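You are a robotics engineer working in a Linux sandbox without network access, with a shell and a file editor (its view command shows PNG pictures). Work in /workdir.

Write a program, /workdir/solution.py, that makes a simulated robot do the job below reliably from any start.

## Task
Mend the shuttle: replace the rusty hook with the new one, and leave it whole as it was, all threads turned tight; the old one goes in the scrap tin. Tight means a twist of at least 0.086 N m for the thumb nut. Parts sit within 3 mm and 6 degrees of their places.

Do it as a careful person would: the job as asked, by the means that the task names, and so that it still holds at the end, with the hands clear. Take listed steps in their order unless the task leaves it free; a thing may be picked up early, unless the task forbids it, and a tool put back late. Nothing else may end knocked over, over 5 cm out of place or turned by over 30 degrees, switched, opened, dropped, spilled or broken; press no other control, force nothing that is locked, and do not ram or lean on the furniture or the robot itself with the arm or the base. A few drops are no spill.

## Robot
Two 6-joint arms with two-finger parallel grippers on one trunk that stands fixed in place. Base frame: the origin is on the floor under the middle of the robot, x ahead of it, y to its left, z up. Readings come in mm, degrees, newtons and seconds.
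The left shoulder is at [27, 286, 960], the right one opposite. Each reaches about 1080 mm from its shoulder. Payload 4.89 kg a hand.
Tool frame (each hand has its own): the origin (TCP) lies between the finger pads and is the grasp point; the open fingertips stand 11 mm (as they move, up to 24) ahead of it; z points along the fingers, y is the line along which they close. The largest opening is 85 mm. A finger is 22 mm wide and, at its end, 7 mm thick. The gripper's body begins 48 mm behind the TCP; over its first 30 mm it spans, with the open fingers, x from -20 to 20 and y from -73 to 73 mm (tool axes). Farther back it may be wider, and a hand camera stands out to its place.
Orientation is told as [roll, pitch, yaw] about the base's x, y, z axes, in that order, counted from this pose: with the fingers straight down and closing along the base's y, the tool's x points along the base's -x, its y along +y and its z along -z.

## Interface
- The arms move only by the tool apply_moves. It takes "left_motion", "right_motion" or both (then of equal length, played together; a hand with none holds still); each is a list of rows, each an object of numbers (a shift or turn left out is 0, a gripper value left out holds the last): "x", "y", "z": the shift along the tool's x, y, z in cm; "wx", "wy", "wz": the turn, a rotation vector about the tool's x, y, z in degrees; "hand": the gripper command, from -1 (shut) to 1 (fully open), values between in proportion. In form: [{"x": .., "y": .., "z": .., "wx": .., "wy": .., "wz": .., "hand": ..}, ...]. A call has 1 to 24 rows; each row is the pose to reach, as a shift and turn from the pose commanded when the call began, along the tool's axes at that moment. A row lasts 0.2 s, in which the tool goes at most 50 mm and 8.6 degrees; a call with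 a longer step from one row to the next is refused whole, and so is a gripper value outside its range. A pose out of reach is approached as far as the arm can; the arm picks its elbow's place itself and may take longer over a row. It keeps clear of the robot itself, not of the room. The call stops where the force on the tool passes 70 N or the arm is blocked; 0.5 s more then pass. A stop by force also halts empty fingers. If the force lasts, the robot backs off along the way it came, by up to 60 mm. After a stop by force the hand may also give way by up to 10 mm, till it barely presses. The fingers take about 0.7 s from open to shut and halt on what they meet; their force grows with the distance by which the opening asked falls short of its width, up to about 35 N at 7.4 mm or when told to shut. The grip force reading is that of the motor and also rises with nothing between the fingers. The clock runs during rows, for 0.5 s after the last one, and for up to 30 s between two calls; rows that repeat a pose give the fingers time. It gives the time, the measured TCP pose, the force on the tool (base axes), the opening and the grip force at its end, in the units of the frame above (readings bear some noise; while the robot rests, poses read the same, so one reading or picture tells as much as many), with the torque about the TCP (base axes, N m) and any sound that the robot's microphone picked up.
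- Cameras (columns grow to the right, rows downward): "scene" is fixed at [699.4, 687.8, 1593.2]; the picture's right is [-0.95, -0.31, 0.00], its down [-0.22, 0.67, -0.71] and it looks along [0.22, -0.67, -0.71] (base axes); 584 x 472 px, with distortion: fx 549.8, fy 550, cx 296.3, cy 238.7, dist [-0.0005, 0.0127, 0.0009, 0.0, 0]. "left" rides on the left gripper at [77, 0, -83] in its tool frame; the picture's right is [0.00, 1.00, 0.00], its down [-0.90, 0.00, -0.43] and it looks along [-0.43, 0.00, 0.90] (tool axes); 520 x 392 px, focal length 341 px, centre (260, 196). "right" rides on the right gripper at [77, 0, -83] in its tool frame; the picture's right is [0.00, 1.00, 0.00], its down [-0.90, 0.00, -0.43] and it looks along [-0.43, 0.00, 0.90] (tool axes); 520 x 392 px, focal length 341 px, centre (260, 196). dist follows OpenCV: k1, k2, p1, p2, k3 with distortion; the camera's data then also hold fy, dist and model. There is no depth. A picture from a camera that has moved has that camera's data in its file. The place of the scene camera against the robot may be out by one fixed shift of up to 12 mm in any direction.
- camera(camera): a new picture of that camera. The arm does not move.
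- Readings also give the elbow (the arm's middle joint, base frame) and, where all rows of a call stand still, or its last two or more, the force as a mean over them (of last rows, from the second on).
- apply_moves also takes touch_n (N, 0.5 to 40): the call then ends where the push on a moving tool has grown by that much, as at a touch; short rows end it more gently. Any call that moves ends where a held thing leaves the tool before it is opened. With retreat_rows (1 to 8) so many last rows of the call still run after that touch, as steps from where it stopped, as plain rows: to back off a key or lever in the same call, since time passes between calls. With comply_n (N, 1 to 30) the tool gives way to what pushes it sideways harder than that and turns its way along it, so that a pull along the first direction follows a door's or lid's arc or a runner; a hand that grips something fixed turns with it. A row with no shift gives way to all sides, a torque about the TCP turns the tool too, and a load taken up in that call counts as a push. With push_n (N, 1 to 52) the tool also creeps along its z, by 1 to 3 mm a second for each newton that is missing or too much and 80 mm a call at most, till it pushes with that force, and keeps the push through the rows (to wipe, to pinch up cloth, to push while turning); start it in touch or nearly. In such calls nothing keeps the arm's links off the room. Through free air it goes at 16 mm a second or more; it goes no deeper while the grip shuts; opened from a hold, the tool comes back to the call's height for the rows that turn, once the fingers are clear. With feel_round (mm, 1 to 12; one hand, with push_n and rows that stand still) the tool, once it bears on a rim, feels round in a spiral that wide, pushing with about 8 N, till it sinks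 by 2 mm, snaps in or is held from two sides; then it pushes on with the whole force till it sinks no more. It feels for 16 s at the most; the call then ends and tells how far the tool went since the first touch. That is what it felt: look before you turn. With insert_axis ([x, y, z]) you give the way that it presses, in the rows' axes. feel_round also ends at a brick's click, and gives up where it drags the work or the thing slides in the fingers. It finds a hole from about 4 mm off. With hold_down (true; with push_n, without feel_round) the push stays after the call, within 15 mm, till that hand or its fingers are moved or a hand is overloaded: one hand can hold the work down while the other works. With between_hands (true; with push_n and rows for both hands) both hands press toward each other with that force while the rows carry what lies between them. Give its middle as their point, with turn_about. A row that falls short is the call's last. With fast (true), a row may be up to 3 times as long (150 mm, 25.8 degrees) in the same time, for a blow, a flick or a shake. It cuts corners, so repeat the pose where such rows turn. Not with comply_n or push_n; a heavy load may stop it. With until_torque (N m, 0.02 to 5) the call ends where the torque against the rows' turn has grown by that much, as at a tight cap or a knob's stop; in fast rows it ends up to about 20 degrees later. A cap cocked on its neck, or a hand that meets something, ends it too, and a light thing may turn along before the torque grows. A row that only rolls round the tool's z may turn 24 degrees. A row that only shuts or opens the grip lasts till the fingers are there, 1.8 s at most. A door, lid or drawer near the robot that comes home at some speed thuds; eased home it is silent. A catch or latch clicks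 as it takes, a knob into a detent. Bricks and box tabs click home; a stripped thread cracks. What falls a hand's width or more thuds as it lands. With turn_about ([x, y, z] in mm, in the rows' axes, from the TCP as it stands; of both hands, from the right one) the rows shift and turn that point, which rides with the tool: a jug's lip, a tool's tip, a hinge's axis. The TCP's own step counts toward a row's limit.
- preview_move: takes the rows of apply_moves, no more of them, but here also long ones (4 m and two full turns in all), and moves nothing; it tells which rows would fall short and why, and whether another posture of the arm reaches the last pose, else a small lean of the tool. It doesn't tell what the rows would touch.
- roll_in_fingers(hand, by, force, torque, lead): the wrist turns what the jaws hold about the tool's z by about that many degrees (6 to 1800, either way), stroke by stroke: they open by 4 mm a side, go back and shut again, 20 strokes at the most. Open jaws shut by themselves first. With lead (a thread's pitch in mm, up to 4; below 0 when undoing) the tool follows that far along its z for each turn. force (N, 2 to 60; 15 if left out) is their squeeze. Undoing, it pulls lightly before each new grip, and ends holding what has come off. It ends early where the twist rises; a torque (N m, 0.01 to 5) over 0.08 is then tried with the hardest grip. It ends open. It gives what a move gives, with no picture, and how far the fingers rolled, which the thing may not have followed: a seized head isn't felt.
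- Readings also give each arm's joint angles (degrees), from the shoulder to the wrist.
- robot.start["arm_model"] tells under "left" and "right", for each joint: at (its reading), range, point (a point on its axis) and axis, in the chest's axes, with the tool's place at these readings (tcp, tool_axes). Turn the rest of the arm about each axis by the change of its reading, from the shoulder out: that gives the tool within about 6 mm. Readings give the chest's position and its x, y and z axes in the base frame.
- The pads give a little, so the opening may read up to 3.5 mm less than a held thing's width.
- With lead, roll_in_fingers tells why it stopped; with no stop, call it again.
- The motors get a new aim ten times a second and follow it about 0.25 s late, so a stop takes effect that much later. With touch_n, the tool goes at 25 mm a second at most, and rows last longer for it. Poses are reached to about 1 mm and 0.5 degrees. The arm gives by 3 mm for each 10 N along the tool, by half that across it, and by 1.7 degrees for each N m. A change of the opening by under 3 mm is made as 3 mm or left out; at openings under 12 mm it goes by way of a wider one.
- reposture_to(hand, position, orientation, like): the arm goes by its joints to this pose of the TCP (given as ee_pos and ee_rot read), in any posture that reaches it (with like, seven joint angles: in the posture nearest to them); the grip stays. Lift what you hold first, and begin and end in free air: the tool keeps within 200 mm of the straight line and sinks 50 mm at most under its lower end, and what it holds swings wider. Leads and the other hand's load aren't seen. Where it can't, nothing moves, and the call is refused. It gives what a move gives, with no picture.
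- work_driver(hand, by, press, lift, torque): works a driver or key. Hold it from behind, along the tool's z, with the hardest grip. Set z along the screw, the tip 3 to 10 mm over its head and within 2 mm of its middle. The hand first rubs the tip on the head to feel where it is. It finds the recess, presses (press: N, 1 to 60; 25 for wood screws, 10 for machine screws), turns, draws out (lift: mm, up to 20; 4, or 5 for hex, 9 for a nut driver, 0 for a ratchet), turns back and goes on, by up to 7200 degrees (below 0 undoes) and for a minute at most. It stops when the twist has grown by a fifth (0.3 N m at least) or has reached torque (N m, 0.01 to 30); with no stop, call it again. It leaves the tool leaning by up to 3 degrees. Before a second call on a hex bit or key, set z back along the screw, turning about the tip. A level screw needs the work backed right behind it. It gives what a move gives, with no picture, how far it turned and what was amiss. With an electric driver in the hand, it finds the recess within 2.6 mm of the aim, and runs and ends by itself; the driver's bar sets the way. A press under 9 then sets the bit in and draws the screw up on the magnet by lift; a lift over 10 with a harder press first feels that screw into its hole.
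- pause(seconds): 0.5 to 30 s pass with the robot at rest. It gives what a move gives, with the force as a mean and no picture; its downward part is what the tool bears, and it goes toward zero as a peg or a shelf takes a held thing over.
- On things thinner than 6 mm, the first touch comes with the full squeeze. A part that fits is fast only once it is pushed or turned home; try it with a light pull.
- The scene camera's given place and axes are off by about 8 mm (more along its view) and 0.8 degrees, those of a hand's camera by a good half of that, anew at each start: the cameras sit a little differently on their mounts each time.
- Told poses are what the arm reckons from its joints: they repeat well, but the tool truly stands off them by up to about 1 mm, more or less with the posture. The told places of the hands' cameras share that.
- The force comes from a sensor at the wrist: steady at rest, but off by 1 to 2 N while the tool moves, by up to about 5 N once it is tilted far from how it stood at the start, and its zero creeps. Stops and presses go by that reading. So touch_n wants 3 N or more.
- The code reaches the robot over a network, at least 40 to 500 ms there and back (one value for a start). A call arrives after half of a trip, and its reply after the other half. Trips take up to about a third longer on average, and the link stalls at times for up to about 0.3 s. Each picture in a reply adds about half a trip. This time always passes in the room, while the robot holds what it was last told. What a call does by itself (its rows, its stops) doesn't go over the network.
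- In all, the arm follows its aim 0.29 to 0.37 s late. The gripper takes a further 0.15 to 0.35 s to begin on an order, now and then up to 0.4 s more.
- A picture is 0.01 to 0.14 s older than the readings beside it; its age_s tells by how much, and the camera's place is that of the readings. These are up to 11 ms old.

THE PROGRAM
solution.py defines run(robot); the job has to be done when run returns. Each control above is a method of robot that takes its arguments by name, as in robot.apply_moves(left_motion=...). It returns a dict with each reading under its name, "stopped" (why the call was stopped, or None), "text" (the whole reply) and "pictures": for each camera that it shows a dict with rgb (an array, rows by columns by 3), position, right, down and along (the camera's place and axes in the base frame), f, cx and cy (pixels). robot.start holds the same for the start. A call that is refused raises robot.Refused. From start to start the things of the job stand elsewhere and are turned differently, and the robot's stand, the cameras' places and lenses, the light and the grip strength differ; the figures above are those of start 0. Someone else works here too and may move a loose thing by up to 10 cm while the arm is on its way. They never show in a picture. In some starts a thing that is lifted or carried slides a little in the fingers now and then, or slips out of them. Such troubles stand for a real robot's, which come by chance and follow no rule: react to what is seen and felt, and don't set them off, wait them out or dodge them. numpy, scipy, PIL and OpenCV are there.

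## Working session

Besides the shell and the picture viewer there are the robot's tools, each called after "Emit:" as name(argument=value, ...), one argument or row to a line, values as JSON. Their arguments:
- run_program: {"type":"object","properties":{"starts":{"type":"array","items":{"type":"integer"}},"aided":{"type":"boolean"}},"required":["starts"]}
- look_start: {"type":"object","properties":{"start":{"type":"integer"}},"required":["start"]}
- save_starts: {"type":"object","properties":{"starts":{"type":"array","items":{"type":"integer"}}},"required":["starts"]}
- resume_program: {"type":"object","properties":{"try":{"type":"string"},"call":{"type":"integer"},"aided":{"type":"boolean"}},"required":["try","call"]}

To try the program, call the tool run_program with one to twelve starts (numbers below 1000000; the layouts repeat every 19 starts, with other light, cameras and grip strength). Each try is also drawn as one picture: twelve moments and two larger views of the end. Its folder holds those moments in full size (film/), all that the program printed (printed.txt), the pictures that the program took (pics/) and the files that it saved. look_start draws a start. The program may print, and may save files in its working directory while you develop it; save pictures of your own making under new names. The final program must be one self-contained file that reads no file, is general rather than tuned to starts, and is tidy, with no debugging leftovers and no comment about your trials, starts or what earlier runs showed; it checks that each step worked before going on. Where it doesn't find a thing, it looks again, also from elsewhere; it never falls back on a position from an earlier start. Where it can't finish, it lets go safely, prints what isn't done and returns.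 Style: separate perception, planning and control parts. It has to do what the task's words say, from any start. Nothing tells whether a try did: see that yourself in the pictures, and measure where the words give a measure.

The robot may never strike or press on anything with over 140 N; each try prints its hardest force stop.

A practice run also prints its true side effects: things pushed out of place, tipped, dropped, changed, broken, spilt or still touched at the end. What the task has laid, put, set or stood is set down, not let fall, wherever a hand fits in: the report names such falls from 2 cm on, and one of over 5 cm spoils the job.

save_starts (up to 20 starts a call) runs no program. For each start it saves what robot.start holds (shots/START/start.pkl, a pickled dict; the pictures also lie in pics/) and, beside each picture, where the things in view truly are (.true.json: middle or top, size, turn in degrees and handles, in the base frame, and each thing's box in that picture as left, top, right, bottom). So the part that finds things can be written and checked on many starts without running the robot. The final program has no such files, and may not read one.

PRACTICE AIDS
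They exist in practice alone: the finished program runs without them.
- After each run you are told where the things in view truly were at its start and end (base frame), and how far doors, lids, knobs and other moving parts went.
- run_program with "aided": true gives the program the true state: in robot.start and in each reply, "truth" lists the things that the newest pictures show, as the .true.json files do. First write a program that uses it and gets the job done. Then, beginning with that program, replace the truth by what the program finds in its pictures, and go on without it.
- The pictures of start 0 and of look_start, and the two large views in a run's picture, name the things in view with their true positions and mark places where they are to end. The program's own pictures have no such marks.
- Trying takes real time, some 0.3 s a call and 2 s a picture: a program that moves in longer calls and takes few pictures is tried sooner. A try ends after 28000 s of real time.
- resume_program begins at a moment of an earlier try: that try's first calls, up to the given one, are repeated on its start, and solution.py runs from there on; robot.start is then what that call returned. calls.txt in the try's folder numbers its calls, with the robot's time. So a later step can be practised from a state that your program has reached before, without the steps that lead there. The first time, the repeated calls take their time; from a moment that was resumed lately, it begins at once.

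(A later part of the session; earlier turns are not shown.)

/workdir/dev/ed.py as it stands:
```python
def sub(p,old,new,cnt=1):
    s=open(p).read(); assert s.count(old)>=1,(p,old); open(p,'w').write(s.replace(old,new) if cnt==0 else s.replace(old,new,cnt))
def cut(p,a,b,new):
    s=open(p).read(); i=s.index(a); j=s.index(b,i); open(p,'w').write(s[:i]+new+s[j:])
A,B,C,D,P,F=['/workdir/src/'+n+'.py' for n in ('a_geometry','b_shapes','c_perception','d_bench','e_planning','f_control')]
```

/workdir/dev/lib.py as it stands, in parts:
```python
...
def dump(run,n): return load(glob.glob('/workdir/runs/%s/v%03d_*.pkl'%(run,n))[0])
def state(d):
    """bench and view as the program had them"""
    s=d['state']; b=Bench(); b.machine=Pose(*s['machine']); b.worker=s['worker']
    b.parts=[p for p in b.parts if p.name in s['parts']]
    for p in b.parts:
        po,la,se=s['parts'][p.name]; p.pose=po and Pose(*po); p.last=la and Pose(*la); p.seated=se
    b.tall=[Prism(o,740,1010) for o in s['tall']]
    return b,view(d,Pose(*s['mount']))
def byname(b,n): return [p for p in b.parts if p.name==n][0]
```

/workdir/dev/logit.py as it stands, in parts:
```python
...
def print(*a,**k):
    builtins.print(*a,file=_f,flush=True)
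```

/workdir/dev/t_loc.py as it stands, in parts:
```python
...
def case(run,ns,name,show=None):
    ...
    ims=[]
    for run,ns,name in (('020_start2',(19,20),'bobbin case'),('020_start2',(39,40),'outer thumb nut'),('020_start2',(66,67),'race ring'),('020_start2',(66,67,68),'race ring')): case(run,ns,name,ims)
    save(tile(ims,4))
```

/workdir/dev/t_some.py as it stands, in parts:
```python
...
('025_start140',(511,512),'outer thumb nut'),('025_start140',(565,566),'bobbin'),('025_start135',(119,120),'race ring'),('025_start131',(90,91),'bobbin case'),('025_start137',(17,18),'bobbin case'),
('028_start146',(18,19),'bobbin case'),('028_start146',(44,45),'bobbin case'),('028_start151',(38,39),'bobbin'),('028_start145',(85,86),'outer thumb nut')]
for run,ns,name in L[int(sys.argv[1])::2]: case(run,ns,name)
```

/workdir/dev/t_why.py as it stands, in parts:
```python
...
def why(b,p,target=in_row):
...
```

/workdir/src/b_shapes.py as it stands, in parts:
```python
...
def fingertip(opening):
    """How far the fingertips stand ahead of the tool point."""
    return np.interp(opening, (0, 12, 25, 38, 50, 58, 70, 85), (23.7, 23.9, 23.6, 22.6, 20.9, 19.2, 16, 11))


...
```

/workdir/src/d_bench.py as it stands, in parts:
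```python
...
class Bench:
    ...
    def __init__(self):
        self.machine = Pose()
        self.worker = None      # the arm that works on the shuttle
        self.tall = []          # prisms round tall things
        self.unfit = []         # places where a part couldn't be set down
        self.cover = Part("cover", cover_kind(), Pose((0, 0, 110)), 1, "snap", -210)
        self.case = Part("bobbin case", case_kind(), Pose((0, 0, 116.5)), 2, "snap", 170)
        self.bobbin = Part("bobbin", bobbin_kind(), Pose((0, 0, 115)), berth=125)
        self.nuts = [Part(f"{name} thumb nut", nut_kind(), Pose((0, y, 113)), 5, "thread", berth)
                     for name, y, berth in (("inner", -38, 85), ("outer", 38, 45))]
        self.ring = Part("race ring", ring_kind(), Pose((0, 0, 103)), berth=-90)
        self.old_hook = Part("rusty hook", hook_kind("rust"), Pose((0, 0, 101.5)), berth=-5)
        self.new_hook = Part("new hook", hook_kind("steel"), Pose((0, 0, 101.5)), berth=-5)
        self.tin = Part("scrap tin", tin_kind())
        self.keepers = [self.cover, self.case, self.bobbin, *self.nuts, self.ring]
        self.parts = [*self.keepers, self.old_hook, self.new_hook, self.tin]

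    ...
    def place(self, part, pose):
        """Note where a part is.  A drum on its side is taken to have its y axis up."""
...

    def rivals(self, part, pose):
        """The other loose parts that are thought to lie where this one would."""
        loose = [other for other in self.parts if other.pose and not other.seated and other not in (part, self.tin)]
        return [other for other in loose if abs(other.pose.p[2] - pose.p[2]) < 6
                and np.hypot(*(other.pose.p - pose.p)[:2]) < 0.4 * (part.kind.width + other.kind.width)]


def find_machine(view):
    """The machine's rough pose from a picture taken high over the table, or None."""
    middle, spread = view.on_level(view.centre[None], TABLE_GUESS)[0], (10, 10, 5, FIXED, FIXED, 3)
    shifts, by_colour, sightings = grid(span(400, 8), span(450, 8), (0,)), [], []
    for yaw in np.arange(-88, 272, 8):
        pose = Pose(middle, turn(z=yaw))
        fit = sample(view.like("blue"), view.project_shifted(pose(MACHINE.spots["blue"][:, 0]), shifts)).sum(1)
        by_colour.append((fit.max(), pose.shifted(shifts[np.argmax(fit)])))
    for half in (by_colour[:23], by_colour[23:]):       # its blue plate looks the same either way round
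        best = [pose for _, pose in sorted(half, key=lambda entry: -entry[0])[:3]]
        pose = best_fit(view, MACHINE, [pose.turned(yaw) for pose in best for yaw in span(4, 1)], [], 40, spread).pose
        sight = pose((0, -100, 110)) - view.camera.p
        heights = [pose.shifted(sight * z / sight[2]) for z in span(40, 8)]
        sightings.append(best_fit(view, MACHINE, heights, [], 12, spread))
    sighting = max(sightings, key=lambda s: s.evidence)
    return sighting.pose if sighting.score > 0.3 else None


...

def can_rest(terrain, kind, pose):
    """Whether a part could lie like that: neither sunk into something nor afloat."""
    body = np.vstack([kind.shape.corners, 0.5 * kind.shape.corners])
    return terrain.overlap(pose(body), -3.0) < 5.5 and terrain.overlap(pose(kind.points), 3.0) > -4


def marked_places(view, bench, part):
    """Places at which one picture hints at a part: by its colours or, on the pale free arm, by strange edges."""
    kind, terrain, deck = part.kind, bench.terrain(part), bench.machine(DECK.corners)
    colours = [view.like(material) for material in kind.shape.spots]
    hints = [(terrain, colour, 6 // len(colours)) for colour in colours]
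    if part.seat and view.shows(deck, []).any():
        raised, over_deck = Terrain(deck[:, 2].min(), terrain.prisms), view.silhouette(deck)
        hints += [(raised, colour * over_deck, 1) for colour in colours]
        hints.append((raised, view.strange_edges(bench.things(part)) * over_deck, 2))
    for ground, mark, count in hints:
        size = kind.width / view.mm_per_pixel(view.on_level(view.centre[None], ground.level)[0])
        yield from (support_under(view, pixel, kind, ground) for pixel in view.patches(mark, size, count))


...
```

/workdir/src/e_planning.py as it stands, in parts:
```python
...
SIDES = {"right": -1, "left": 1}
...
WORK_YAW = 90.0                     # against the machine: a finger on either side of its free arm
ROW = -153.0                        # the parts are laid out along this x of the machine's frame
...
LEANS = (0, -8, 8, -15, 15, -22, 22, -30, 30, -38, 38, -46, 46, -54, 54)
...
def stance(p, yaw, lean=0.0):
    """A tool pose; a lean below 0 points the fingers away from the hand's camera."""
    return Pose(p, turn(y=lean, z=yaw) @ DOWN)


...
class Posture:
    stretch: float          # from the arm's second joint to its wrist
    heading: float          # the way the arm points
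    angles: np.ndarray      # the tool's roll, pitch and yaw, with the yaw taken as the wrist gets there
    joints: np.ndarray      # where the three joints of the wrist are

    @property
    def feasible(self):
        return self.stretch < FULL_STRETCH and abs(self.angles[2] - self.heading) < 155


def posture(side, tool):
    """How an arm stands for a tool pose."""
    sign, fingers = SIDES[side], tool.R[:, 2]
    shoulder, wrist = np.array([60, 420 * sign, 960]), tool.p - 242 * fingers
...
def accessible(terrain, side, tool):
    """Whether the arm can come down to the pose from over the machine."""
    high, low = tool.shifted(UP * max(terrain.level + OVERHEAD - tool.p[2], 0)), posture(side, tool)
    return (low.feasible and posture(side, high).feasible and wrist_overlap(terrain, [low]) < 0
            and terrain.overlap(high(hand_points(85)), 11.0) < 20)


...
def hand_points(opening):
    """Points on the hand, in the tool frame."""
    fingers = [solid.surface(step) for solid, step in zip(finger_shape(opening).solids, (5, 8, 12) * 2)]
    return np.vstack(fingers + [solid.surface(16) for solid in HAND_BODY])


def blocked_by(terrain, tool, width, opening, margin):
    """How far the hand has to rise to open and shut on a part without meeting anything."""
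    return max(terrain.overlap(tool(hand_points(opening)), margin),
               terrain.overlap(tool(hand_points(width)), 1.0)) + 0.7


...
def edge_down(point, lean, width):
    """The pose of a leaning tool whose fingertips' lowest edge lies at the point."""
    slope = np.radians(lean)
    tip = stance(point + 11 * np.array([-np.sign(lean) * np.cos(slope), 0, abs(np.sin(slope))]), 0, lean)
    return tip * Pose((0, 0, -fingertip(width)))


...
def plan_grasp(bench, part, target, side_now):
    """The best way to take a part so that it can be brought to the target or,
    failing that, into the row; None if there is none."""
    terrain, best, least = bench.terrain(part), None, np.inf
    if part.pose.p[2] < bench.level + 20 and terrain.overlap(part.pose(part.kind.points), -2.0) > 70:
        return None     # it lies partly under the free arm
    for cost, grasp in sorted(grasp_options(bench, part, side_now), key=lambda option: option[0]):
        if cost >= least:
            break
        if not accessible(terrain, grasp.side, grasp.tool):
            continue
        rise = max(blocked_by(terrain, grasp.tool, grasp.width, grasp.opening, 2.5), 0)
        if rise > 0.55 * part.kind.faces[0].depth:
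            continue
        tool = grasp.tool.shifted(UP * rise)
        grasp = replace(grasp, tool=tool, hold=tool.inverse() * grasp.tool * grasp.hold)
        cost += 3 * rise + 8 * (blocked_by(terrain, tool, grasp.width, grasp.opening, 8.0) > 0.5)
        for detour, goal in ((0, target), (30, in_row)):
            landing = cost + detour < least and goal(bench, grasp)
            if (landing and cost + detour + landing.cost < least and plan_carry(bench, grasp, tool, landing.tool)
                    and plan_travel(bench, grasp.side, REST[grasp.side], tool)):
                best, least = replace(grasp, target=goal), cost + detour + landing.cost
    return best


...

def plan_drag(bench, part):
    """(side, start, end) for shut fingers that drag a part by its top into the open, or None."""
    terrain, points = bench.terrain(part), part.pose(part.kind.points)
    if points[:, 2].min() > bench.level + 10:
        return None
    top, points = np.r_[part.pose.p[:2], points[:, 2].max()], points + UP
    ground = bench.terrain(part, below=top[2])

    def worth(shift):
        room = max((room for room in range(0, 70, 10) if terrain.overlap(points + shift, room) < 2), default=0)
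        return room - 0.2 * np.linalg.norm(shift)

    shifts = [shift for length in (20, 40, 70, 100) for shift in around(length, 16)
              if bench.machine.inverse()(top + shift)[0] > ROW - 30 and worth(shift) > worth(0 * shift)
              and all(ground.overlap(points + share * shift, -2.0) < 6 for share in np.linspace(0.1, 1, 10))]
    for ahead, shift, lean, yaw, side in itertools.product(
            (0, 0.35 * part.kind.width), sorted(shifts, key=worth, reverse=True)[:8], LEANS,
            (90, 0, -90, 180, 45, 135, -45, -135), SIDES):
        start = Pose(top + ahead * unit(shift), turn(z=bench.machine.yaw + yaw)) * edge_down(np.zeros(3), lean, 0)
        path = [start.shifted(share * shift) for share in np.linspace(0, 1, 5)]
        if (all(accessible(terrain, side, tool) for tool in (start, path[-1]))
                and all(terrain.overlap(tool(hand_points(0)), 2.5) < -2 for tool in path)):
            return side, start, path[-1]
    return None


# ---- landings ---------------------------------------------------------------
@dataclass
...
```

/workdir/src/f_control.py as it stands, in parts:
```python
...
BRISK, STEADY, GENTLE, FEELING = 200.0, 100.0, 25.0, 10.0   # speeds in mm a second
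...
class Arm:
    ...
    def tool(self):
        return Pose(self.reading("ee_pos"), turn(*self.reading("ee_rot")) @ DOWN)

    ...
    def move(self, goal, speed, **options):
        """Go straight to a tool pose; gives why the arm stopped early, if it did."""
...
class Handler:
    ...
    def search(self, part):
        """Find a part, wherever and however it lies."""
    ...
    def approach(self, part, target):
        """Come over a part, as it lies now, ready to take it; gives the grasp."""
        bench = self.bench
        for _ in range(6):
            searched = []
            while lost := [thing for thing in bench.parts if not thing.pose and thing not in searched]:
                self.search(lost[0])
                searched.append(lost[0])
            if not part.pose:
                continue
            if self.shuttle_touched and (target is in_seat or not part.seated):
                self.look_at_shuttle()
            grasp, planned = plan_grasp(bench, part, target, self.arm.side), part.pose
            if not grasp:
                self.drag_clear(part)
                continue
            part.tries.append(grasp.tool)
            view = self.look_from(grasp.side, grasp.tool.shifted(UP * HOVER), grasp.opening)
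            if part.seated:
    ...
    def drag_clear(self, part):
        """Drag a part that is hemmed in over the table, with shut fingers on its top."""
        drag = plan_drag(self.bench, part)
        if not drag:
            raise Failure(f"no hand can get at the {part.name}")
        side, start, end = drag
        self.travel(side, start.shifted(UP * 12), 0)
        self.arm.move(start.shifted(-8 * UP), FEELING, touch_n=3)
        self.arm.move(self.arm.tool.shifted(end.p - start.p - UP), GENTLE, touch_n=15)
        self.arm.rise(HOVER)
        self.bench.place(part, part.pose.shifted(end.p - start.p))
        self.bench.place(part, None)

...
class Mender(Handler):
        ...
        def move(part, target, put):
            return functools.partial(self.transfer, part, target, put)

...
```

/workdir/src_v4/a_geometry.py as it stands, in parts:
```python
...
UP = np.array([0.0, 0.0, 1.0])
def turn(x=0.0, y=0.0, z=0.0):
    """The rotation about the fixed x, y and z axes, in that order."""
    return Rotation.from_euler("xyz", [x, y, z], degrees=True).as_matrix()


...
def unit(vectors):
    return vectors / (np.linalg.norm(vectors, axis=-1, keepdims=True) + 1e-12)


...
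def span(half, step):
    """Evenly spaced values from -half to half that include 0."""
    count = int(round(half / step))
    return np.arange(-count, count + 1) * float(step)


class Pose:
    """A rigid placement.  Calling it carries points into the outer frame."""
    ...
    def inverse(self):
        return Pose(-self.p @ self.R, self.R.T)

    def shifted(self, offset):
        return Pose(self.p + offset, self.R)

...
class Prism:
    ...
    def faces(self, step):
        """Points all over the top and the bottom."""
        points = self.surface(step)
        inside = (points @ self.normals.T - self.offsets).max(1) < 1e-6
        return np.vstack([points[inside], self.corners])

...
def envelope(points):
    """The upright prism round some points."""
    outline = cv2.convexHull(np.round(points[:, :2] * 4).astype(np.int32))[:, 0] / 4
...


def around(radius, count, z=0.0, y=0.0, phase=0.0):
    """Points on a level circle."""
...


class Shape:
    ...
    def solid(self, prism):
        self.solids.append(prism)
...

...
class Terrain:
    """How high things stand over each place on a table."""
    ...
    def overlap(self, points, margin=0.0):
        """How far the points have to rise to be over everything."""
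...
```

View /tmp/m.png

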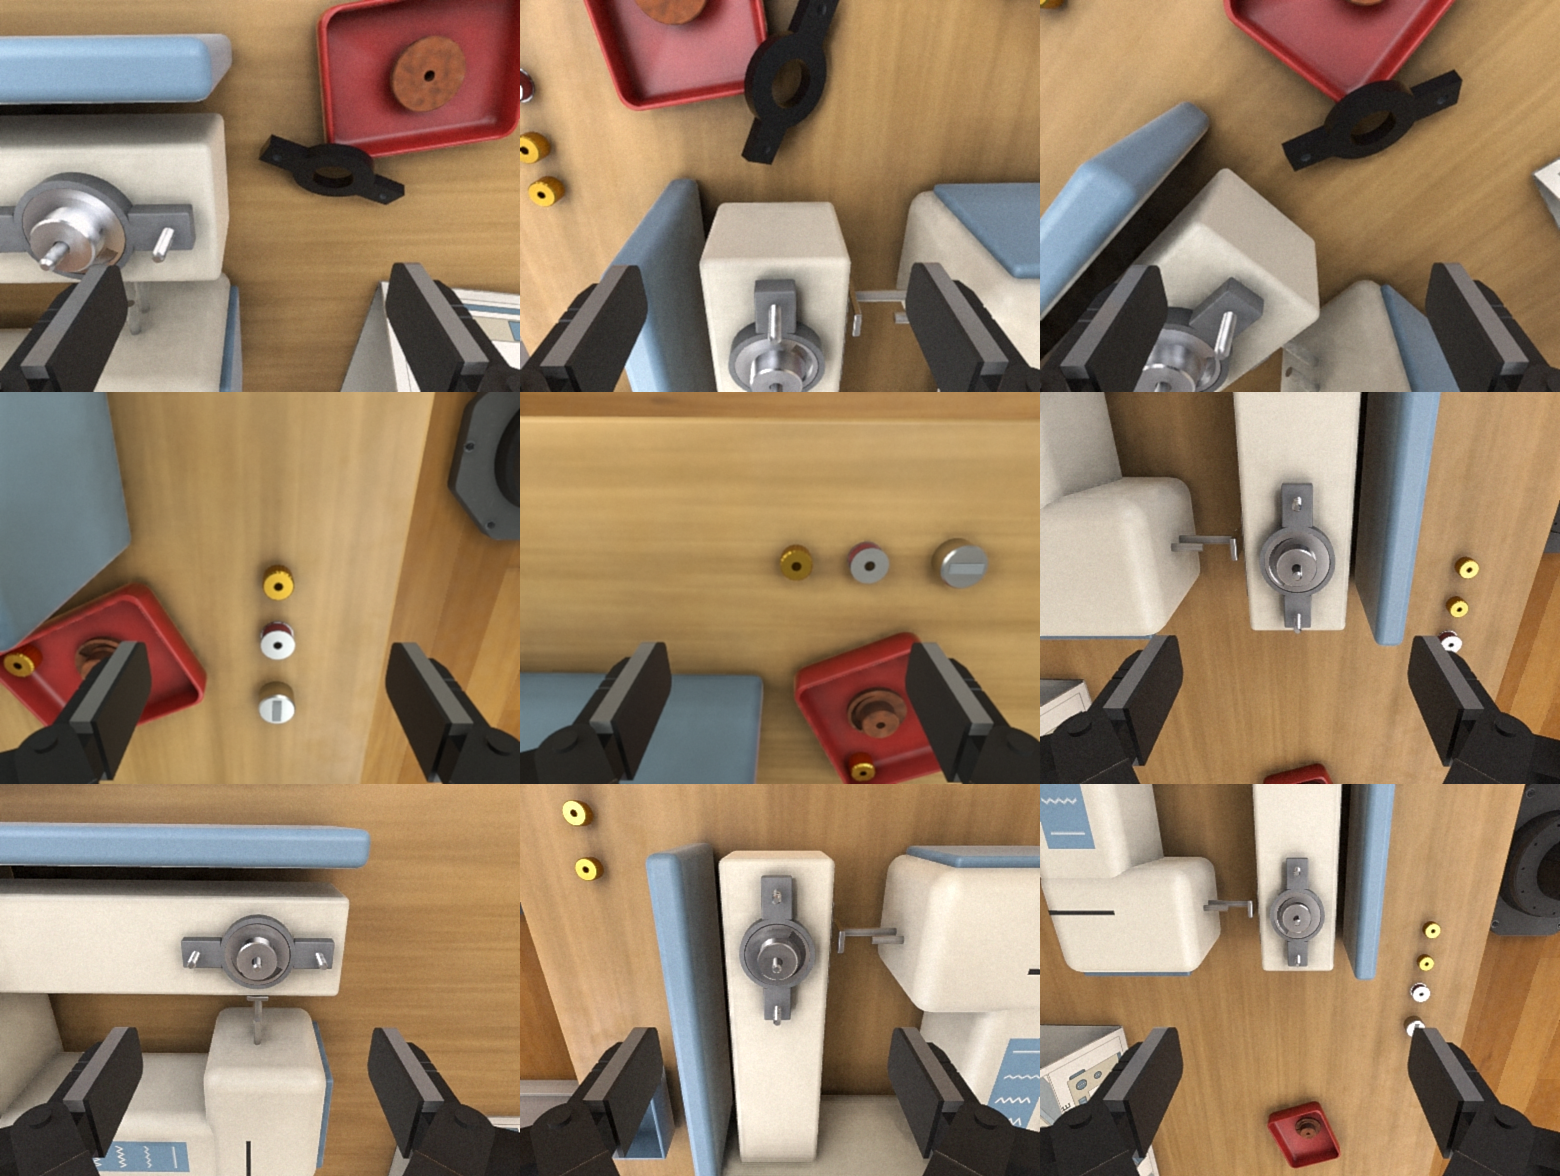

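```bash
cd /workdir; export OMP_NUM_THREADS=1; cat > /tmp/a.py <<'E'
exec(open('/workdir/dev/t_loc.py').read().split("if __name__")[0])
exec(open('/workdir/dev/t_why.py').read().split("if __name__")[0])
b,p,r,vs=case('029_start171',(79,80),'outer thumb nut'); b.place(p,r.pose); print(why(b,p)); bench,part=b,p
print('in tin',b.tin.pose.inverse()(p.pose.p),b.tin.pose.inverse()(b.old_hook.pose.p),b.tin.pose.yaw)
terrain, points = bench.terrain(part), part.pose(part.kind.points)
top, points = np.r_[part.pose.p[:2], points[:, 2].max()], points + UP
ground = bench.terrain(part, below=top[2])
def worth(shift):
    room = max((room for room in range(0, 70, 10) if terrain.overlap(points + shift, room) < 2), default=0)
    return room - 0.2 * np.linalg.norm(shift)
shifts = [shift for length in (10,20, 40, 70, 100) for shift in around(length, 16)
          if bench.machine.inverse()(top + shift)[0] > ROW - 30 
          and all(ground.overlap(points + share * shift, -2.0) < 6 for share in np.linspace(0.1, 1, 10))]
print(worth(np.zeros(3)),[(s[:2].round(),round(worth(s))) for s in shifts])
for s in shifts:
    b.place(p,r.pose.shifted(s)); print(s[:2].round(),bool(plan_grasp(b,p,in_row,'right')))
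E
python /tmp/a.py
```

```text
029_start171 (79, 80) outer thumb nut true (array([  7., 132.,  10.]), 0) got err [ 0.4  0.7 -0.9] t0 sc 0.75 e0.75 c1.00 sh0.88 1+1s
({'inaccessible': 404, 'blocked': 268}, array([14.8, 14.8, 14.8]))
in tin [26.19 43.62 -1.5 ] [0.61 0.48 0.5 ] -64.73686572930467
0.0 [(array([10.,  0.]), -2), (array([9., 4.]), -2), (array([7., 7.]), -2), (array([4., 9.]), -2), (array([ 0., 10.]), -2), (array([-4.,  9.]), -2), (array([-7.,  7.]), -2), (array([-9.,  4.]), -2), (array([-10.,   0.]), -2), (array([-9., -4.]), -2), (array([-7., -7.]), -2), (array([-4., -9.]), -2), (array([ -0., -10.]), -2), (array([ 4., -9.]), -2), (array([ 7., -7.]), -2), (array([ 9., -4.]), -2), (array([20.,  0.]), -4), (array([18.,  8.]), -4), (array([14., 14.]), -4), (array([ 8., 18.]), -4), (array([ 0., 20.]), -4), (array([-8., 18.]), -4), (array([-14.,  14.]), -4), (array([-18.,   8.]), -4), (array([-20.,   0.]), -4), (array([-18.,  -8.]), -4), (array([-14., -14.]), -4), (array([ -8., -18.]), -4), (array([ -0., -20.]), -4), (array([  8., -18.]), -4), (array([ 14., -14.]), -4), (array([18., -8.]), -4), (array([40.,  0.]), 2), (array([37., 15.]), 2), (array([28., 28.]), 12), (array([15., 37.]), 2), (array([ 0., 40.]), -8), (array([-15.,  37.]), -8), (array([-28.,  28.]), -8), (array([-37., -15.]), -8), (array([-28., -28.]), -8), (array([-15., -37.]), -8), (array([ -0., -40.]), 2), (array([ 15., -37.]), 2), (array([ 28., -28.]), 2), (array([ 37., -15.]), 2), (array([70.,  0.]), 26), (array([65., 27.]), 26), (array([49., 49.]), 26), (array([27., 65.]), 16), (array([ 0., 70.]), -4), (array([-27.,  65.]), -14), (array([-49.,  49.]), -14), (array([-65., -27.]), -14), (array([-49., -49.]), -14), (array([-27., -65.]), -14), (array([ -0., -70.]), -14), (array([ 27., -65.]), -14), (array([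 49., -49.]), -4), (array([ 65., -27.]), 26), (array([100.,   0.]), 40), (array([92., 38.]), 40), (array([71., 71.]), 40), (array([38., 92.]), 30), (array([  0., 100.]), 0), (array([-38.,  92.]), 0), (array([-71.,  71.]), -10), (array([-92., -38.]), -20), (array([-38., -92.]), -20), (array([  -0., -100.]), -20), (array([ 38., -92.]), -20), (array([ 71., -71.]), -20), (array([ 92., -38.]), 10)]
[10.  0.] True
[9. 4.] True
[7. 7.] True
[4. 9.] True
[ 0. 10.] True
[-4.  9.] False
[-7.  7.] False
[-9.  4.] False
[-10.   0.] False
[-9. -4.] False
[-7. -7.] False
[-4. -9.] False
[ -0. -10.] False
[ 4. -9.] True
[ 7. -7.] True
[ 9. -4.] False
[20.  0.] True
[18.  8.] True
[14. 14.] True
[ 8. 18.] False
[ 0. 20.] True
[-8. 18.] False
[-14.  14.] True
[-18.   8.] True
[-20.   0.] False
[-18.  -8.] False
[-14. -14.] False
[ -8. -18.] False
[ -0. -20.] False
[  8. -18.] False
[ 14. -14.] False
[18. -8.] True
[40.  0.] True
[37. 15.] True
[28. 28.] True
[15. 37.] True
[ 0. 40.] True
[-15.  37.] True
[-28.  28.] True
[-37. -15.] True
[-28. -28.] False
[-15. -37.] True
[ -0. -40.] True
[ 15. -37.] True
[ 28. -28.] True
[ 37. -15.] True
[70.  0.] True
[65. 27.] True
[49. 49.] True
[27. 65.] True
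[ 0. 70.] True
[-27.  65.] False
[-49.  49.] True
[-65. -27.] False
[-49. -49.] False
[-27. -65.] False
[ -0. -70.] False
[ 27. -65.] False
[ 49. -49.] True
[ 65. -27.] True
[100.   0.] True
[92. 38.] True
[71. 71.] True
[38. 92.] True
[  0. 100.] True
[-38.  92.] True
[-71.  71.] True
[-92. -38.] True
[-38. -92.] False
[  -0. -100.] False
[ 38. -92.] False
[ 71. -71.] False
[ 92. -38.] True
```

```bash
cd /workdir; export OMP_NUM_THREADS=1; cat > /tmp/e.py <<'E'
exec(open('/workdir/dev/ed.py').read())
cut(P,'def plan_drag','# ---- landings','''def drag_shifts(bench, part):
    """The level shifts that would give the hand more room round a part, best first."""
    terrain, points, width = bench.terrain(part), part.pose(part.kind.points) + UP, part.kind.width
    ground = bench.terrain(part, below=points[:, 2].max())
    core = points - 3.5 * unit((points - part.pose.p) * (1, 1, 0))
    tools = [stance(np.r_[part.pose.p[:2], points[:, 2].min() + fingertip(width)], yaw) for yaw in range(0, 360, 15)]

    def worth(shift):
        room = max((room for room in range(0, 70, 10) if terrain.overlap(points + shift, room) < 2), default=0)
        free = any(blocked_by(terrain, tool.shifted(shift), width, width + 7, 2.5) < 2
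                   and any(accessible(terrain, side, tool.shifted(shift)) for side in SIDES) for tool in tools)
        return room + 30 * free - 0.2 * np.linalg.norm(shift)

    least = worth(np.zeros(3))
    shifts = [(worth(shift), shift) for length in (12, 24, 40, 70, 100) for shift in around(length, 16)
              if bench.machine.inverse()(part.pose.p + shift)[0] > ROW - 30
              and all(ground.overlap(core + share * shift, 1.5) < 6 for share in np.linspace(0.1, 1, 10))]
    return [shift for value, shift in sorted(shifts, key=lambda entry: -entry[0]) if value > least]


def plan_drag(bench, part):
    """(side, start, end) for shut fingers that drag a part by its top into the open, or None."""
    terrain, heights = bench.terrain(part), part.pose(part.kind.points)[:, 2]
    if heights.min() > bench.level + 10:
        return None
    top, hand = np.r_[part.pose.p[:2], heights.max()], hand_points(0)
    for ahead, shift, lean, yaw in itertools.product((0, 0.35 * part.kind.width), drag_shifts(bench, part)[:8],
                                                     LEANS, sorted(span(180, 22.5)[1:], key=abs)):
        start = Pose(top + ahead * unit(shift), turn(z=bench.machine.yaw + WORK_YAW + yaw))
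        path = [(start * edge_down(np.zeros(3), lean, 0)).shifted(share * shift) for share in np.linspace(0, 1, 5)]
        if all(terrain.overlap(tool(hand), 2.0) < -2 for tool in path):
            for side in SIDES:
                if accessible(terrain, side, path[0]) and accessible(terrain, side, path[-1]):
                    return side, path[0], path[-1]
    return None


''')
sub(F,'''        self.arm.move(start.shifted(-8 * UP), FEELING, touch_n=3)
''','''        depth = start(hand_points(0))[:, 2].min() - self.bench.level - 3
        self.arm.move(start.shifted(-depth * UP), FEELING, touch_n=3)
''')
# rivals: only those into which the part would be sunk
cut(D,'    def rivals(','def find_machine','''    def rivals(self, part, pose):
        """The other loose parts that are thought to lie where this one would."""
        loose = [other for other in self.parts if other.pose and not other.seated and other not in (part, self.tin)]
        prisms = [[envelope(other.pose(solid.corners)) for solid in other.kind.shape.solids] for other in loose]
        return [other for other, own in zip(loose, prisms) if sunk(Terrain(-np.inf, own), part.kind, pose)]


''')
cut(D,'def can_rest(','def marked_places','''def sunk(terrain, kind, pose):
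    """Whether a part that lay like that would be partly inside something."""
    return terrain.overlap(pose(np.vstack([kind.shape.corners, 0.5 * kind.shape.corners])), -3.0) > 5.5


def can_rest(terrain, kind, pose):
    return not sunk(terrain, kind, pose) and terrain.overlap(pose(kind.points), 3.0) > -4


''')
sub(F,'''            searched = []
            while lost := [thing for thing in bench.parts if not thing.pose and thing not in searched]:
                self.search(lost[0])
                searched.append(lost[0])
            if not part.pose:
                continue
''','''            searched = [thing for thing in (bench.tin, part) if not thing.pose]
            for thing in searched:
                self.search(thing)
''')
# the row: no part is carried over another
sub(D,'"snap", 170)','"snap", -50)')
sub(D,'berth=125','berth=-10')
sub(D,'(("inner", -38, 85), ("outer", 38, 45))','(("inner", -38, 30), ("outer", 38, 70))')
sub(D,'Pose((0, 0, 103)), berth=-90','Pose((0, 0, 103)), berth=150')
s=open(D).read().replace('berth=-5)','berth=-110)'); open(D,'w').write(s)
E
python /tmp/e.py; cat > /tmp/a.py <<'E'
exec(open('/workdir/dev/t_loc.py').read().split("if __name__")[0])
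def rep(b,p):
    t=time.process_time(); g=plan_grasp(b,p,in_row,'right'); dr=plan_drag(b,p); print(bool(g),dr and (dr[0],b.machine.inverse()(dr[1].p),np.round(posture(dr[0],dr[1]).angles),dr[2].p-dr[1].p),time.process_time()-t)
    if dr:
        b.place(p,p.pose.shifted(dr[2].p-dr[1].p)); print('   then',bool(plan_grasp(b,p,in_row,'right')),b.tin.pose.inverse()(p.pose.p))
b,p,r,vs=case('028_start146',(18,19),'bobbin case'); b.place(p,r.pose); rep(b,p)
b,v=state(dump('028_start149',58)); rep(b,byname(b,'bobbin'))
b,v=state(dump('028_start148',15)); rep(b,byname(b,'cover'))
b,p,r,vs=case('029_start171',(79,80),'outer thumb nut'); b.place(p,r.pose); rep(b,p)
b,p,r,vs=case('029_start167',(114,115),'race ring'); b.place(p,r.pose); rep(b,p)
E
python /tmp/a.py; grep -n 'locate race ring \[587.8\|locate race ring \[ 587.8' -B8 runs/029_start162/log.txt | grep ' v[0-9]'
```

```text
028_start146 (18, 19) bobbin case true (array([-1., 64.,  8.]), 180) got err [-0.2 -0.1 -0.9] t180 sc 0.65 e0.65 c1.00 sh0.77 9+1s
False ('left', array([-4.11, 84.13, 37.83]), array([  0., -54., -90.]), array([-38.27,  92.39,   0.  ])) 10.154061768000002
   then True [   1.35 -224.66   -3.78]
False ('left', array([95.38, 81.45, 42.16]), array([  0., -54., -90.]), array([ 0., 40.,  0.])) 7.381336477000001
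   then True [   2.26 -120.52   -1.38]
False None 0.12523536500000176
029_start171 (79, 80) outer thumb nut true (array([  7., 132.,  10.]), 0) got err [ 0.4  0.7 -0.9] t0 sc 0.75 e0.75 c1.00 sh0.88 1+1s
False None 2.108445328000002
029_start167 (114, 115) race ring true (array([  7., 120.,  18.]), 38) got err [-0.6  0.8 -0.2] t38 sc 0.62 e0.62 c1.00 sh0.91 9+9s
False ('right', array([  6.72, 121.14,  60.43]), array([ 0., -0., 90.]), array([11.09, -4.59,  0.  ])) 1.6343509999999952
   then False [ 59.31 -62.16   6.89]
588-    v089 inspect c426
594-    v090 inspect c430
```

```bash
cd /workdir; export OMP_NUM_THREADS=1; cat > /tmp/a.py <<'E'
exec(open('/workdir/dev/t_loc.py').read().split("if __name__")[0])
def dbg(bench,part):
    terrain, points, width = bench.terrain(part), part.pose(part.kind.points) + UP, part.kind.width
    ground = bench.terrain(part, below=points[:, 2].max())
    core = points - 3.5 * unit((points - part.pose.p) * (1, 1, 0))
    tools = [stance(np.r_[part.pose.p[:2], points[:, 2].min() + fingertip(width)], yaw) for yaw in range(0, 360, 15)]
    print('start overlap',ground.overlap(core,1.5),[s[:2].round() for s in drag_shifts(bench,part)])
    for length in (12,24,40):
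      for shift in around(length,16):
        o=max(ground.overlap(core + share * shift, 1.5) for share in np.linspace(0.1, 1, 10))
        if o<6: print('  ',shift[:2].round(),b.tin.pose.inverse()(part.pose.p+shift)[:2].round(),'room',max((room for room in range(0, 70, 10) if terrain.overlap(points + shift, room) < 2), default=0),'blocked %.1f'%min(blocked_by(terrain, tool.shifted(shift), width, width + 7, 2.5) for tool in tools), any(accessible(terrain, side, tool.shifted(shift)) for side in SIDES for tool in tools))
b,p,r,vs=case('029_start171',(79,80),'outer thumb nut'); b.place(p,r.pose); dbg(b,p)
b,p,r,vs=case('029_start167',(114,115),'race ring'); b.place(p,r.pose); dbg(b,p)
b,p,r,vs=case('029_start162',(89,90),'race ring'); print(b.rivals(p,r.pose))
E
python /tmp/a.py
```

```text
029_start171 (79, 80) outer thumb nut true (array([  7., 132.,  10.]), 0) got err [ 0.4  0.7 -0.9] t0 sc 0.75 e0.75 c1.00 sh0.88 1+1s
start overlap -0.9999993281342086 []
   [-8.  8.] [15. 40.] room 0 blocked 17.7 True
   [-11.   5.] [17. 36.] room 0 blocked 17.5 True
   [-12.   0.] [21. 33.] room 0 blocked 17.5 True
   [-11.  -5.] [26. 32.] room 0 blocked 17.7 True
   [-8. -8.] [30. 32.] room 0 blocked 17.7 True
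   [-17.  17.] [ 4. 36.] room 0 blocked 3.5 True
   [-22.   9.] [ 8. 27.] room 0 blocked 3.7 True
   [-24.   0.] [16. 22.] room 0 blocked 14.7 True
   [-22.  -9.] [25. 20.] room 0 blocked 17.5 True
   [-28.  28.] [-11.  30.] room 0 blocked 3.5 True
   [-37. -15.] [24.  4.] room 0 blocked 17.5 True
029_start167 (114, 115) race ring true (array([  7., 120.,  18.]), 38) got err [-0.6  0.8 -0.2] t38 sc 0.62 e0.62 c1.00 sh0.91 9+9s
start overlap -0.5934398461238288 [array([11., -5.])]
   [12.  0.] [ 61. -58.] room 10 blocked 0.1 False
   [11.  5.] [ 61. -53.] room 10 blocked 0.1 False
   [8. 8.] [ 59. -49.] room 0 blocked 0.1 False
   [ 5. 11.] [ 55. -46.] room 0 blocked 0.1 True
   [ 0. 12.] [ 51. -44.] room 0 blocked 0.1 True
   [-8. -8.] [ 39. -63.] room 0 blocked 0.1 True
   [ -5. -11.] [ 43. -66.] room 0 blocked 0.1 True
   [ -0. -12.] [ 47. -68.] room 0 blocked 0.1 True
   [  5. -11.] [ 52. -68.] room 0 blocked 0.1 True
   [ 8. -8.] [ 56. -66.] room 0 blocked 0.1 True
   [11. -5.] [ 59. -62.] room 10 blocked 0.1 True
   [24.  0.] [ 73. -60.] room 10 blocked 0.1 False
   [22.  9.] [ 72. -50.] room 10 blocked 0.1 False
   [17. 17.] [ 68. -42.] room 10 blocked 0.1 False
   [ 9. 22.] [ 62. -35.] room 0 blocked 0.1 False
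   [ 0. 24.] [ 53. -32.] room 0 blocked 0.1 False
   [ 17. -17.] [ 63. -75.] room 0 blocked 0.1 True
   [22. -9.] [ 70. -68.] room 0 blocked 0.1 False
   [40.  0.] [ 89. -62.] room 10 blocked 0.1 False
   [37. 15.] [ 88. -46.] room 20 blocked 0.1 False
   [28. 28.] [ 81. -32.] room 10 blocked 0.1 False
   [15. 37.] [ 70. -22.] room 0 blocked 0.1 False
   [ 37. -15.] [ 83. -77.] room 0 blocked 0.1 False
029_start162 (89, 90) race ring true (array([-157.,   40.,   12.]), 13) got err [-0.   0.  -1.6] t13 sc 0.70 e0.78 c0.85 sh1.00 4+1s
[]
```

```bash
cd /workdir; export OMP_NUM_THREADS=1; cat > /tmp/e.py <<'E'
exec(open('/workdir/dev/ed.py').read())
cut(P,'    def worth(shift):\n        room = max','def plan_drag','''    def room(shift):
        return max((margin for margin in range(0, 70, 10) if terrain.overlap(points + shift, margin) < 2), default=0)

    def worth(shift):
        free = any(blocked_by(terrain, tool.shifted(shift), width, width + 7, 2.5) < part.kind.spare
                   and any(accessible(terrain, side, tool.shifted(shift)) for side in SIDES) for tool in tools)
        return room(shift) - room(0 * shift) + 30 * free - 0.2 * np.linalg.norm(shift)

    shifts = [(worth(shift), shift) for length in (15, 25, 40, 70, 100) for shift in around(length, 16)
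              if bench.machine.inverse()(part.pose.p + shift)[0] > ROW - 30
              and all(ground.overlap(core + share * shift, 1.5) < 6 for share in np.linspace(0.1, 1, 10))]
    return [shift for value, shift in sorted(shifts, key=lambda entry: -entry[0]) if value > 0]


''')
sub(P,'rise > 0.55 * part.kind.faces[0].depth','rise > part.kind.spare')
sub(B,'''    @property
    def height(self):
        return 2''','''    @property
    def spare(self):
        """How much higher than usual it may be gripped."""
        return 0.55 * self.faces[0].depth

    @property
    def height(self):
        return 2''')
E
python /tmp/e.py; cat > /tmp/a.py <<'E'
exec(open('/workdir/dev/t_loc.py').read().split("if __name__")[0])
def rep(b,p):
    t=time.process_time(); g=plan_grasp(b,p,in_row,'right'); dr=plan_drag(b,p); print(bool(g),dr and (dr[0],b.machine.inverse()(dr[1].p),np.round(posture(dr[0],dr[1]).angles),dr[2].p-dr[1].p),time.process_time()-t)
    if dr:
        b.place(p,p.pose.shifted(dr[2].p-dr[1].p)); print('   then',bool(plan_grasp(b,p,in_row,'right')),b.tin.pose.inverse()(p.pose.p))
b,p,r,vs=case('029_start171',(79,80),'outer thumb nut'); b.place(p,r.pose); print(drag_shifts(b,p)); rep(b,p)
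b,p,r,vs=case('029_start167',(114,115),'race ring'); b.place(p,r.pose); rep(b,p)
E
python /tmp/a.py > /tmp/s0 & python dev/t_plan.py 0 2 4 > /tmp/s1; wait; cat /tmp/s0 /tmp/s1
```

```text
029_start171 (79, 80) outer thumb nut true (array([  7., 132.,  10.]), 0) got err [ 0.4  0.7 -0.9] t0 sc 0.75 e0.75 c1.00 sh0.88 1+1s
[array([-13.86,   5.74,   0.  ]), array([-17.68,  17.68,   0.  ]), array([-23.1 ,   9.57,   0.  ]), array([-28.28,  28.28,   0.  ])]
False ('left', array([ -0.09, 132.43,  40.34]), array([0., 8., 0.]), array([-13.86,   5.74,   0.  ])) 1.7963995759999998
   then True [15.08 33.54 -1.5 ]
029_start167 (114, 115) race ring true (array([  7., 120.,  18.]), 38) got err [-0.6  0.8 -0.2] t38 sc 0.62 e0.62 c1.00 sh0.91 9+9s
False ('right', array([  6.72, 121.14,  60.43]), array([ 0., -0., 90.]), array([13.86, -5.74,  0.  ])) 1.6445887070000005
   then False [ 61.88 -63.72   6.89]
layout 0 [845. -50. 740.] right hook [948.  235.  747.5] tin [802.  89. 751.]
  cover            right [  0.   0. 119.] rpy [ 0. -0. 90.] w58 -> row [-153. -210.   29.] rpy [ 0. -0. 90.] c0 | z [174], z 177>(-153,0) 57>(-153,-210) | 1.7 0.2 1.1
  bobbin case      right [  0.   0. 136.] rpy [ 0. -0. 75.] w24 -> row [-153.  -50.   27.] rpy [ 0. -0. 75.] c0 | z [169], z 158>(0,128) 60>(-153,128) 55>(-153,-50) | 0.8 0.1 0.5
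  bobbin           right [  0.   0. 134.] rpy [ 0. -0. 68.] w19 -> row [-153.  -10.   25.] rpy [ 0. -0. 90.] c0 | z [169], z 155>(0,128) 58>(-153,128) 53>(-153,-10) | 0.8 0.1 0.6
  inner thumb nut  right [  0. -38. 132.] rpy [ 0. -0. 68.] w17 -> row [-153.   30.   24.] rpy [ 0. -0. 90.] c0 | z [169], z 155>(0,128) 57>(-153,128) 52>(-153,30) | 0.8 0.1 0.6
  outer thumb nut  right [  0.  38. 132.] rpy [ 0. -0. 68.] w17 -> row [-153.   70.   24.] rpy [ 0. -0. 90.] c0 | z [169], z 151>(0,128) 57>(-153,128) 52>(-153,70) | 0.7 0.1 0.5
  race ring        right [  0.   0. 121.] rpy [ 0. -0. 79.] w49 -> row [-153.  180.   22.] rpy [ 0. -0. 79.] c0 | z [169], z 154>(0,128) 57>(-153,180) | 0.8 0.1 0.5
  rusty hook       right [  0.   0. 124.] rpy [ 0. -0. 90.] w23 -> tin [-52. 135.  34.] rpy [ 0. -0. 90.] c0 | z [169], z 160>(0,128) 64>(-52,135) | 0.5 0.2 0.4
  new hook         left  [101. 283.  31.] rpy [ 0. -8. 53.] w23 -> row [-153. -113.   31.] rpy [ 0. -8. 90.] c0 | z [170], z 63>(-153,128) 59>(-153,-113) | 0.5 0.1 0.2
  new hook         right [-153. -110.   30.] rpy [ 0. -0. 90.] w23 -> seat [  0.   0. 124.] rpy [ 0. -0. 72.] c0 | z [169], z 58>(-153,128) 64>(0,128) 160>(0,0) | 0.5 0.1 0.4
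  race ring        right [-153.  180.   22.] rpy [ 0. -0. 79.] w49 -> seat [  0.   0. 121.] rpy [ 0. -0. 79.] c0 | z [169], z 57>(0,128) 154>(0,0) | 0.7 0.1 0.4
  outer thumb nut  right [-153.   70.   24.] rpy [ 0. -0. 90.] w17 -> seat [  0.  38. 137.] rpy [ 0. -0. 68.] c0 | z [169], z 52>(-153,128) 57>(0,128) 151>(0,38) | 0.7 0.1 0.4
  inner thumb nut  right [-153.   30.   24.] rpy [ 0. -0. 90.] w17 -> seat [  0. -38. 137.] rpy [ 0. -0. 68.] c0 | z [169], z 52>(-153,128) 57>(0,128) 155>(0,-38) | 0.6 0.1 0.6
  bobbin           right [-153.  -10.   25.] rpy [ 0. -0. 90.] w19 -> seat [  0.   0. 134.] rpy [ 0. -0. 68.] c0 | z [169], z 53>(-153,128) 58>(0,128) 155>(0,0) | 0.6 0.1 0.5
  bobbin case      right [-153.  -50.   27.] rpy [ 0. -0. 75.] w24 -> seat [  0.   0. 138.] rpy [ 0. -0. 75.] c0 | z [169], z 55>(-153,128) 60>(0,128) 158>(0,0) | 0.6 0.1 0.5
  cover            right [-153. -210.   29.] rpy [ 0. -0. 90.] w58 -> seat [  0.   0. 120.] rpy [ 0. -0. 90.] c0 | z [169], z 57>(-153,128) 80>(0,128) 180>(0,0) | 0.9 0.1 0.9
layout 2 [ 695. -150.  740.] right hook [773.  -26.  747.5] tin [756. 125. 751.]
  cover            right [  0.   0. 119.] rpy [ 0. -0. 90.] w58 -> row [-153. -210.   29.] rpy [ 0. -0. 90.] c0 | z [174], z 177>(0,128) 65>(-153,128) 57>(-153,-210) | 0.7 0.1 0.6
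  bobbin case      right [  0.   0. 136.] rpy [ 0. -0. 75.] w24 -> row [-153.  -50.   27.] rpy [ 0. -0. 75.] c0 | z [169], z 158>(0,128) 55>(-153,128) 55>(-153,-50) | 0.7 0.1 0.6
  bobbin           right [  0.   0. 134.] rpy [ 0. -0. 67.] w19 -> row [-153.  -10.   25.] rpy [ 0. -0. 90.] c0 | z [169], z 155>(0,128) 53>(-153,128) 53>(-153,-10) | 0.6 0.1 0.6
  inner thumb nut  right [  0. -38. 132.] rpy [ 0. -0. 68.] w17 -> row [-153.   30.   24.] rpy [ 0. -0. 90.] c0 | z [169], z 154>(0,128) 52>(-153,128) 52>(-153,30) | 0.6 0.1 0.4
  outer thumb nut  right [  0.  38. 132.] rpy [ 0. -0. 68.] w17 -> row [-153.   70.   24.] rpy [ 0. -0. 90.] c0 | z [169], z 151>(0,128) 52>(-153,128) 52>(-153,70) | 0.5 0.0 0.4
  race ring        right [  0.   0. 121.] rpy [ 0. -0. 79.] w49 -> row [-153.  150.   22.] rpy [ 0. -0. 79.] c0 | z [169], z 152>(0,128) 50>(-153,150) | 0.5 0.1 0.3
  rusty hook       right [  0.   0. 124.] rpy [ 0. -0. 90.] w23 -> tin [ 61. 275.  34.] rpy [ 0. -0. 90.] c0 | z [169], z 160>(0,128) 62>(61,275) | 0.4 0.2 0.2
  new hook         right [ 78. 124.  30.] rpy [ 0. -0. 61.] w23 -> seat [  0.   0. 124.] rpy [ 0. -0. 99.] c0 | z [169], z 58>(0,128) 58>(0,128) 160>(0,0) | 1.1 0.0 0.2
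  race ring        right [-153.  150.   22.] rpy [ 0. -0. 79.] w49 -> seat [  0.   0. 121.] rpy [ 0. -0. 79.] c0 | z [169], z 50>(0,128) 152>(0,0) | 0.5 0.2 0.3
  outer thumb nut  right [-153.   70.   24.] rpy [ 0. -0. 90.] w17 -> seat [  0.  38. 137.] rpy [ 0. -0. 68.] c0 | z [169], z 52>(-153,128) 52>(0,128) 151>(0,38) | 0.3 0.1 0.4
  inner thumb nut  right [-153.   30.   24.] rpy [ 0. -0. 90.] w17 -> seat [  0. -38. 137.] rpy [ 0. -0. 68.] c0 | z [169], z 52>(-153,128) 52>(0,128) 154>(0,-38) | 0.6 0.1 0.4
  bobbin           right [-153.  -10.   25.] rpy [ 0. -0. 90.] w19 -> seat [  0.   0. 134.] rpy [ 0. -0. 67.] c0 | z [169], z 53>(-153,128) 53>(0,128) 155>(0,0) | 0.5 0.1 0.4
  bobbin case      right [-153.  -50.   27.] rpy [ 0. -0. 75.] w24 -> seat [  0.   0. 138.] rpy [ 0. -0. 75.] c0 | z [169], z 55>(-153,128) 55>(0,128) 158>(0,0) | 0.5 0.1 0.4
  cover            right [-153. -210.   29.] rpy [ 0. -0. 90.] w58 -> seat [  0.   0. 120.] rpy [ 0. -0. 90.] c0 | z [169], z 57>(-153,128) 65>(0,128) 177>(0,0) | 0.6 0.1 0.6
layout 4 [ 845. -150.  740.] right hook [971.   -2.  747.5] tin [832. 191. 751.]
  cover            right [  0.   0. 119.] rpy [ 0. -0. 90.] w58 -> row [-153. -210.   29.] rpy [ 0. -0. 90.] c0 | z [174], z 177>(0,128) 65>(-153,128) 57>(-153,-210) | 0.8 0.2 0.7
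  bobbin case      right [  0.   0. 136.] rpy [ 0. -0. 75.] w24 -> row [-153.  -50.   27.] rpy [ 0. -0. 75.] c0 | z [169], z 158>(0,128) 55>(-153,128) 55>(-153,-50) | 0.9 0.1 0.7
  bobbin           right [  0.   0. 134.] rpy [ 0. -0. 68.] w19 -> row [-153.  -10.   25.] rpy [ 0. -0. 90.] c0 | z [169], z 155>(0,128) 53>(-153,128) 53>(-153,-10) | 0.7 0.1 0.5
  inner thumb nut  right [  0. -38. 132.] rpy [ 0. -0. 68.] w17 -> row [-153.   30.   24.] rpy [ 0. -0. 90.] c0 | z [169], z 154>(0,128) 52>(-153,128) 52>(-153,30) | 0.7 0.1 0.5
  outer thumb nut  right [  0.  38. 132.] rpy [ 0. -0. 68.] w17 -> row [-153.   70.   24.] rpy [ 0. -0. 90.] c0 | z [169], z 151>(0,128) 52>(-153,128) 52>(-153,70) | 0.7 0.1 0.4
  race ring        right [  0.   0. 121.] rpy [ 0. -0. 79.] w49 -> row [-153.  150.   22.] rpy [ 0. -0. 79.] c0 | z [169], z 152>(0,128) 50>(-153,150) | 0.5 0.1 0.3
  rusty hook       right [  0.   0. 124.] rpy [ 0. -0. 90.] w23 -> tin [-18. 336.  39.] rpy [  0. -20.  45.] c10 | z [169], z 160>(0,128) 81>(0,128) 81>(-18,336) | 1.6 0.1 0.5
  new hook         right [121. 148.  32.] rpy [  0. -30.  -5.] w23 -> row [-153. -115.   32.] rpy [  0. -30.  90.] c0 | z [171], z 60>(-153,128) 60>(-153,-115) | 0.5 0.1 0.1
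  new hook         right [-153. -110.   30.] rpy [ 0. -0. 90.] w23 -> seat [  0.   0. 124.] rpy [ 0. -0. 72.] c0 | z [171], z 58>(-153,128) 58>(0,128) 160>(0,0) | 0.5 0.0 0.3
  race ring        right [-153.  150.   22.] rpy [ 0. -0. 79.] w49 -> seat [  0.   0. 121.] rpy [ 0. -0. 79.] c0 | z [169], z 50>(0,128) 152>(0,0) | 0.5 0.1 0.3
  outer thumb nut  right [-153.   70.   24.] rpy [ 0. -0. 90.] w17 -> seat [  0.  38. 137.] rpy [ 0. -0. 68.] c0 | z [169], z 52>(-153,128) 52>(0,128) 151>(0,38) | 0.4 0.1 0.3
  inner thumb nut  right [-153.   30.   24.] rpy [ 0. -0. 90.] w17 -> seat [  0. -38. 137.] rpy [ 0. -0. 68.] c0 | z [169], z 52>(-153,128) 52>(0,128) 154>(0,-38) | 0.6 0.1 0.4
  bobbin           right [-153.  -10.   25.] rpy [ 0. -0. 90.] w19 -> seat [  0.   0. 134.] rpy [ 0. -0. 68.] c0 | z [169], z 53>(-153,128) 53>(0,128) 155>(0,0) | 0.5 0.1 0.3
  bobbin case      right [-153.  -50.   27.] rpy [ 0. -0. 75.] w24 -> seat [  0.   0. 138.] rpy [ 0. -0. 75.] c0 | z [169], z 55>(-153,128) 55>(0,128) 158>(0,0) | 0.5 0.1 0.5
  cover            right [-153. -210.   29.] rpy [ 0. -0. 90.] w58 -> seat [  0.   0. 120.] rpy [ 0. -0. 90.] c0 | z [169], z 57>(-153,128) 65>(0,128) 177>(0,0) | 0.6 0.1 0.6
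```

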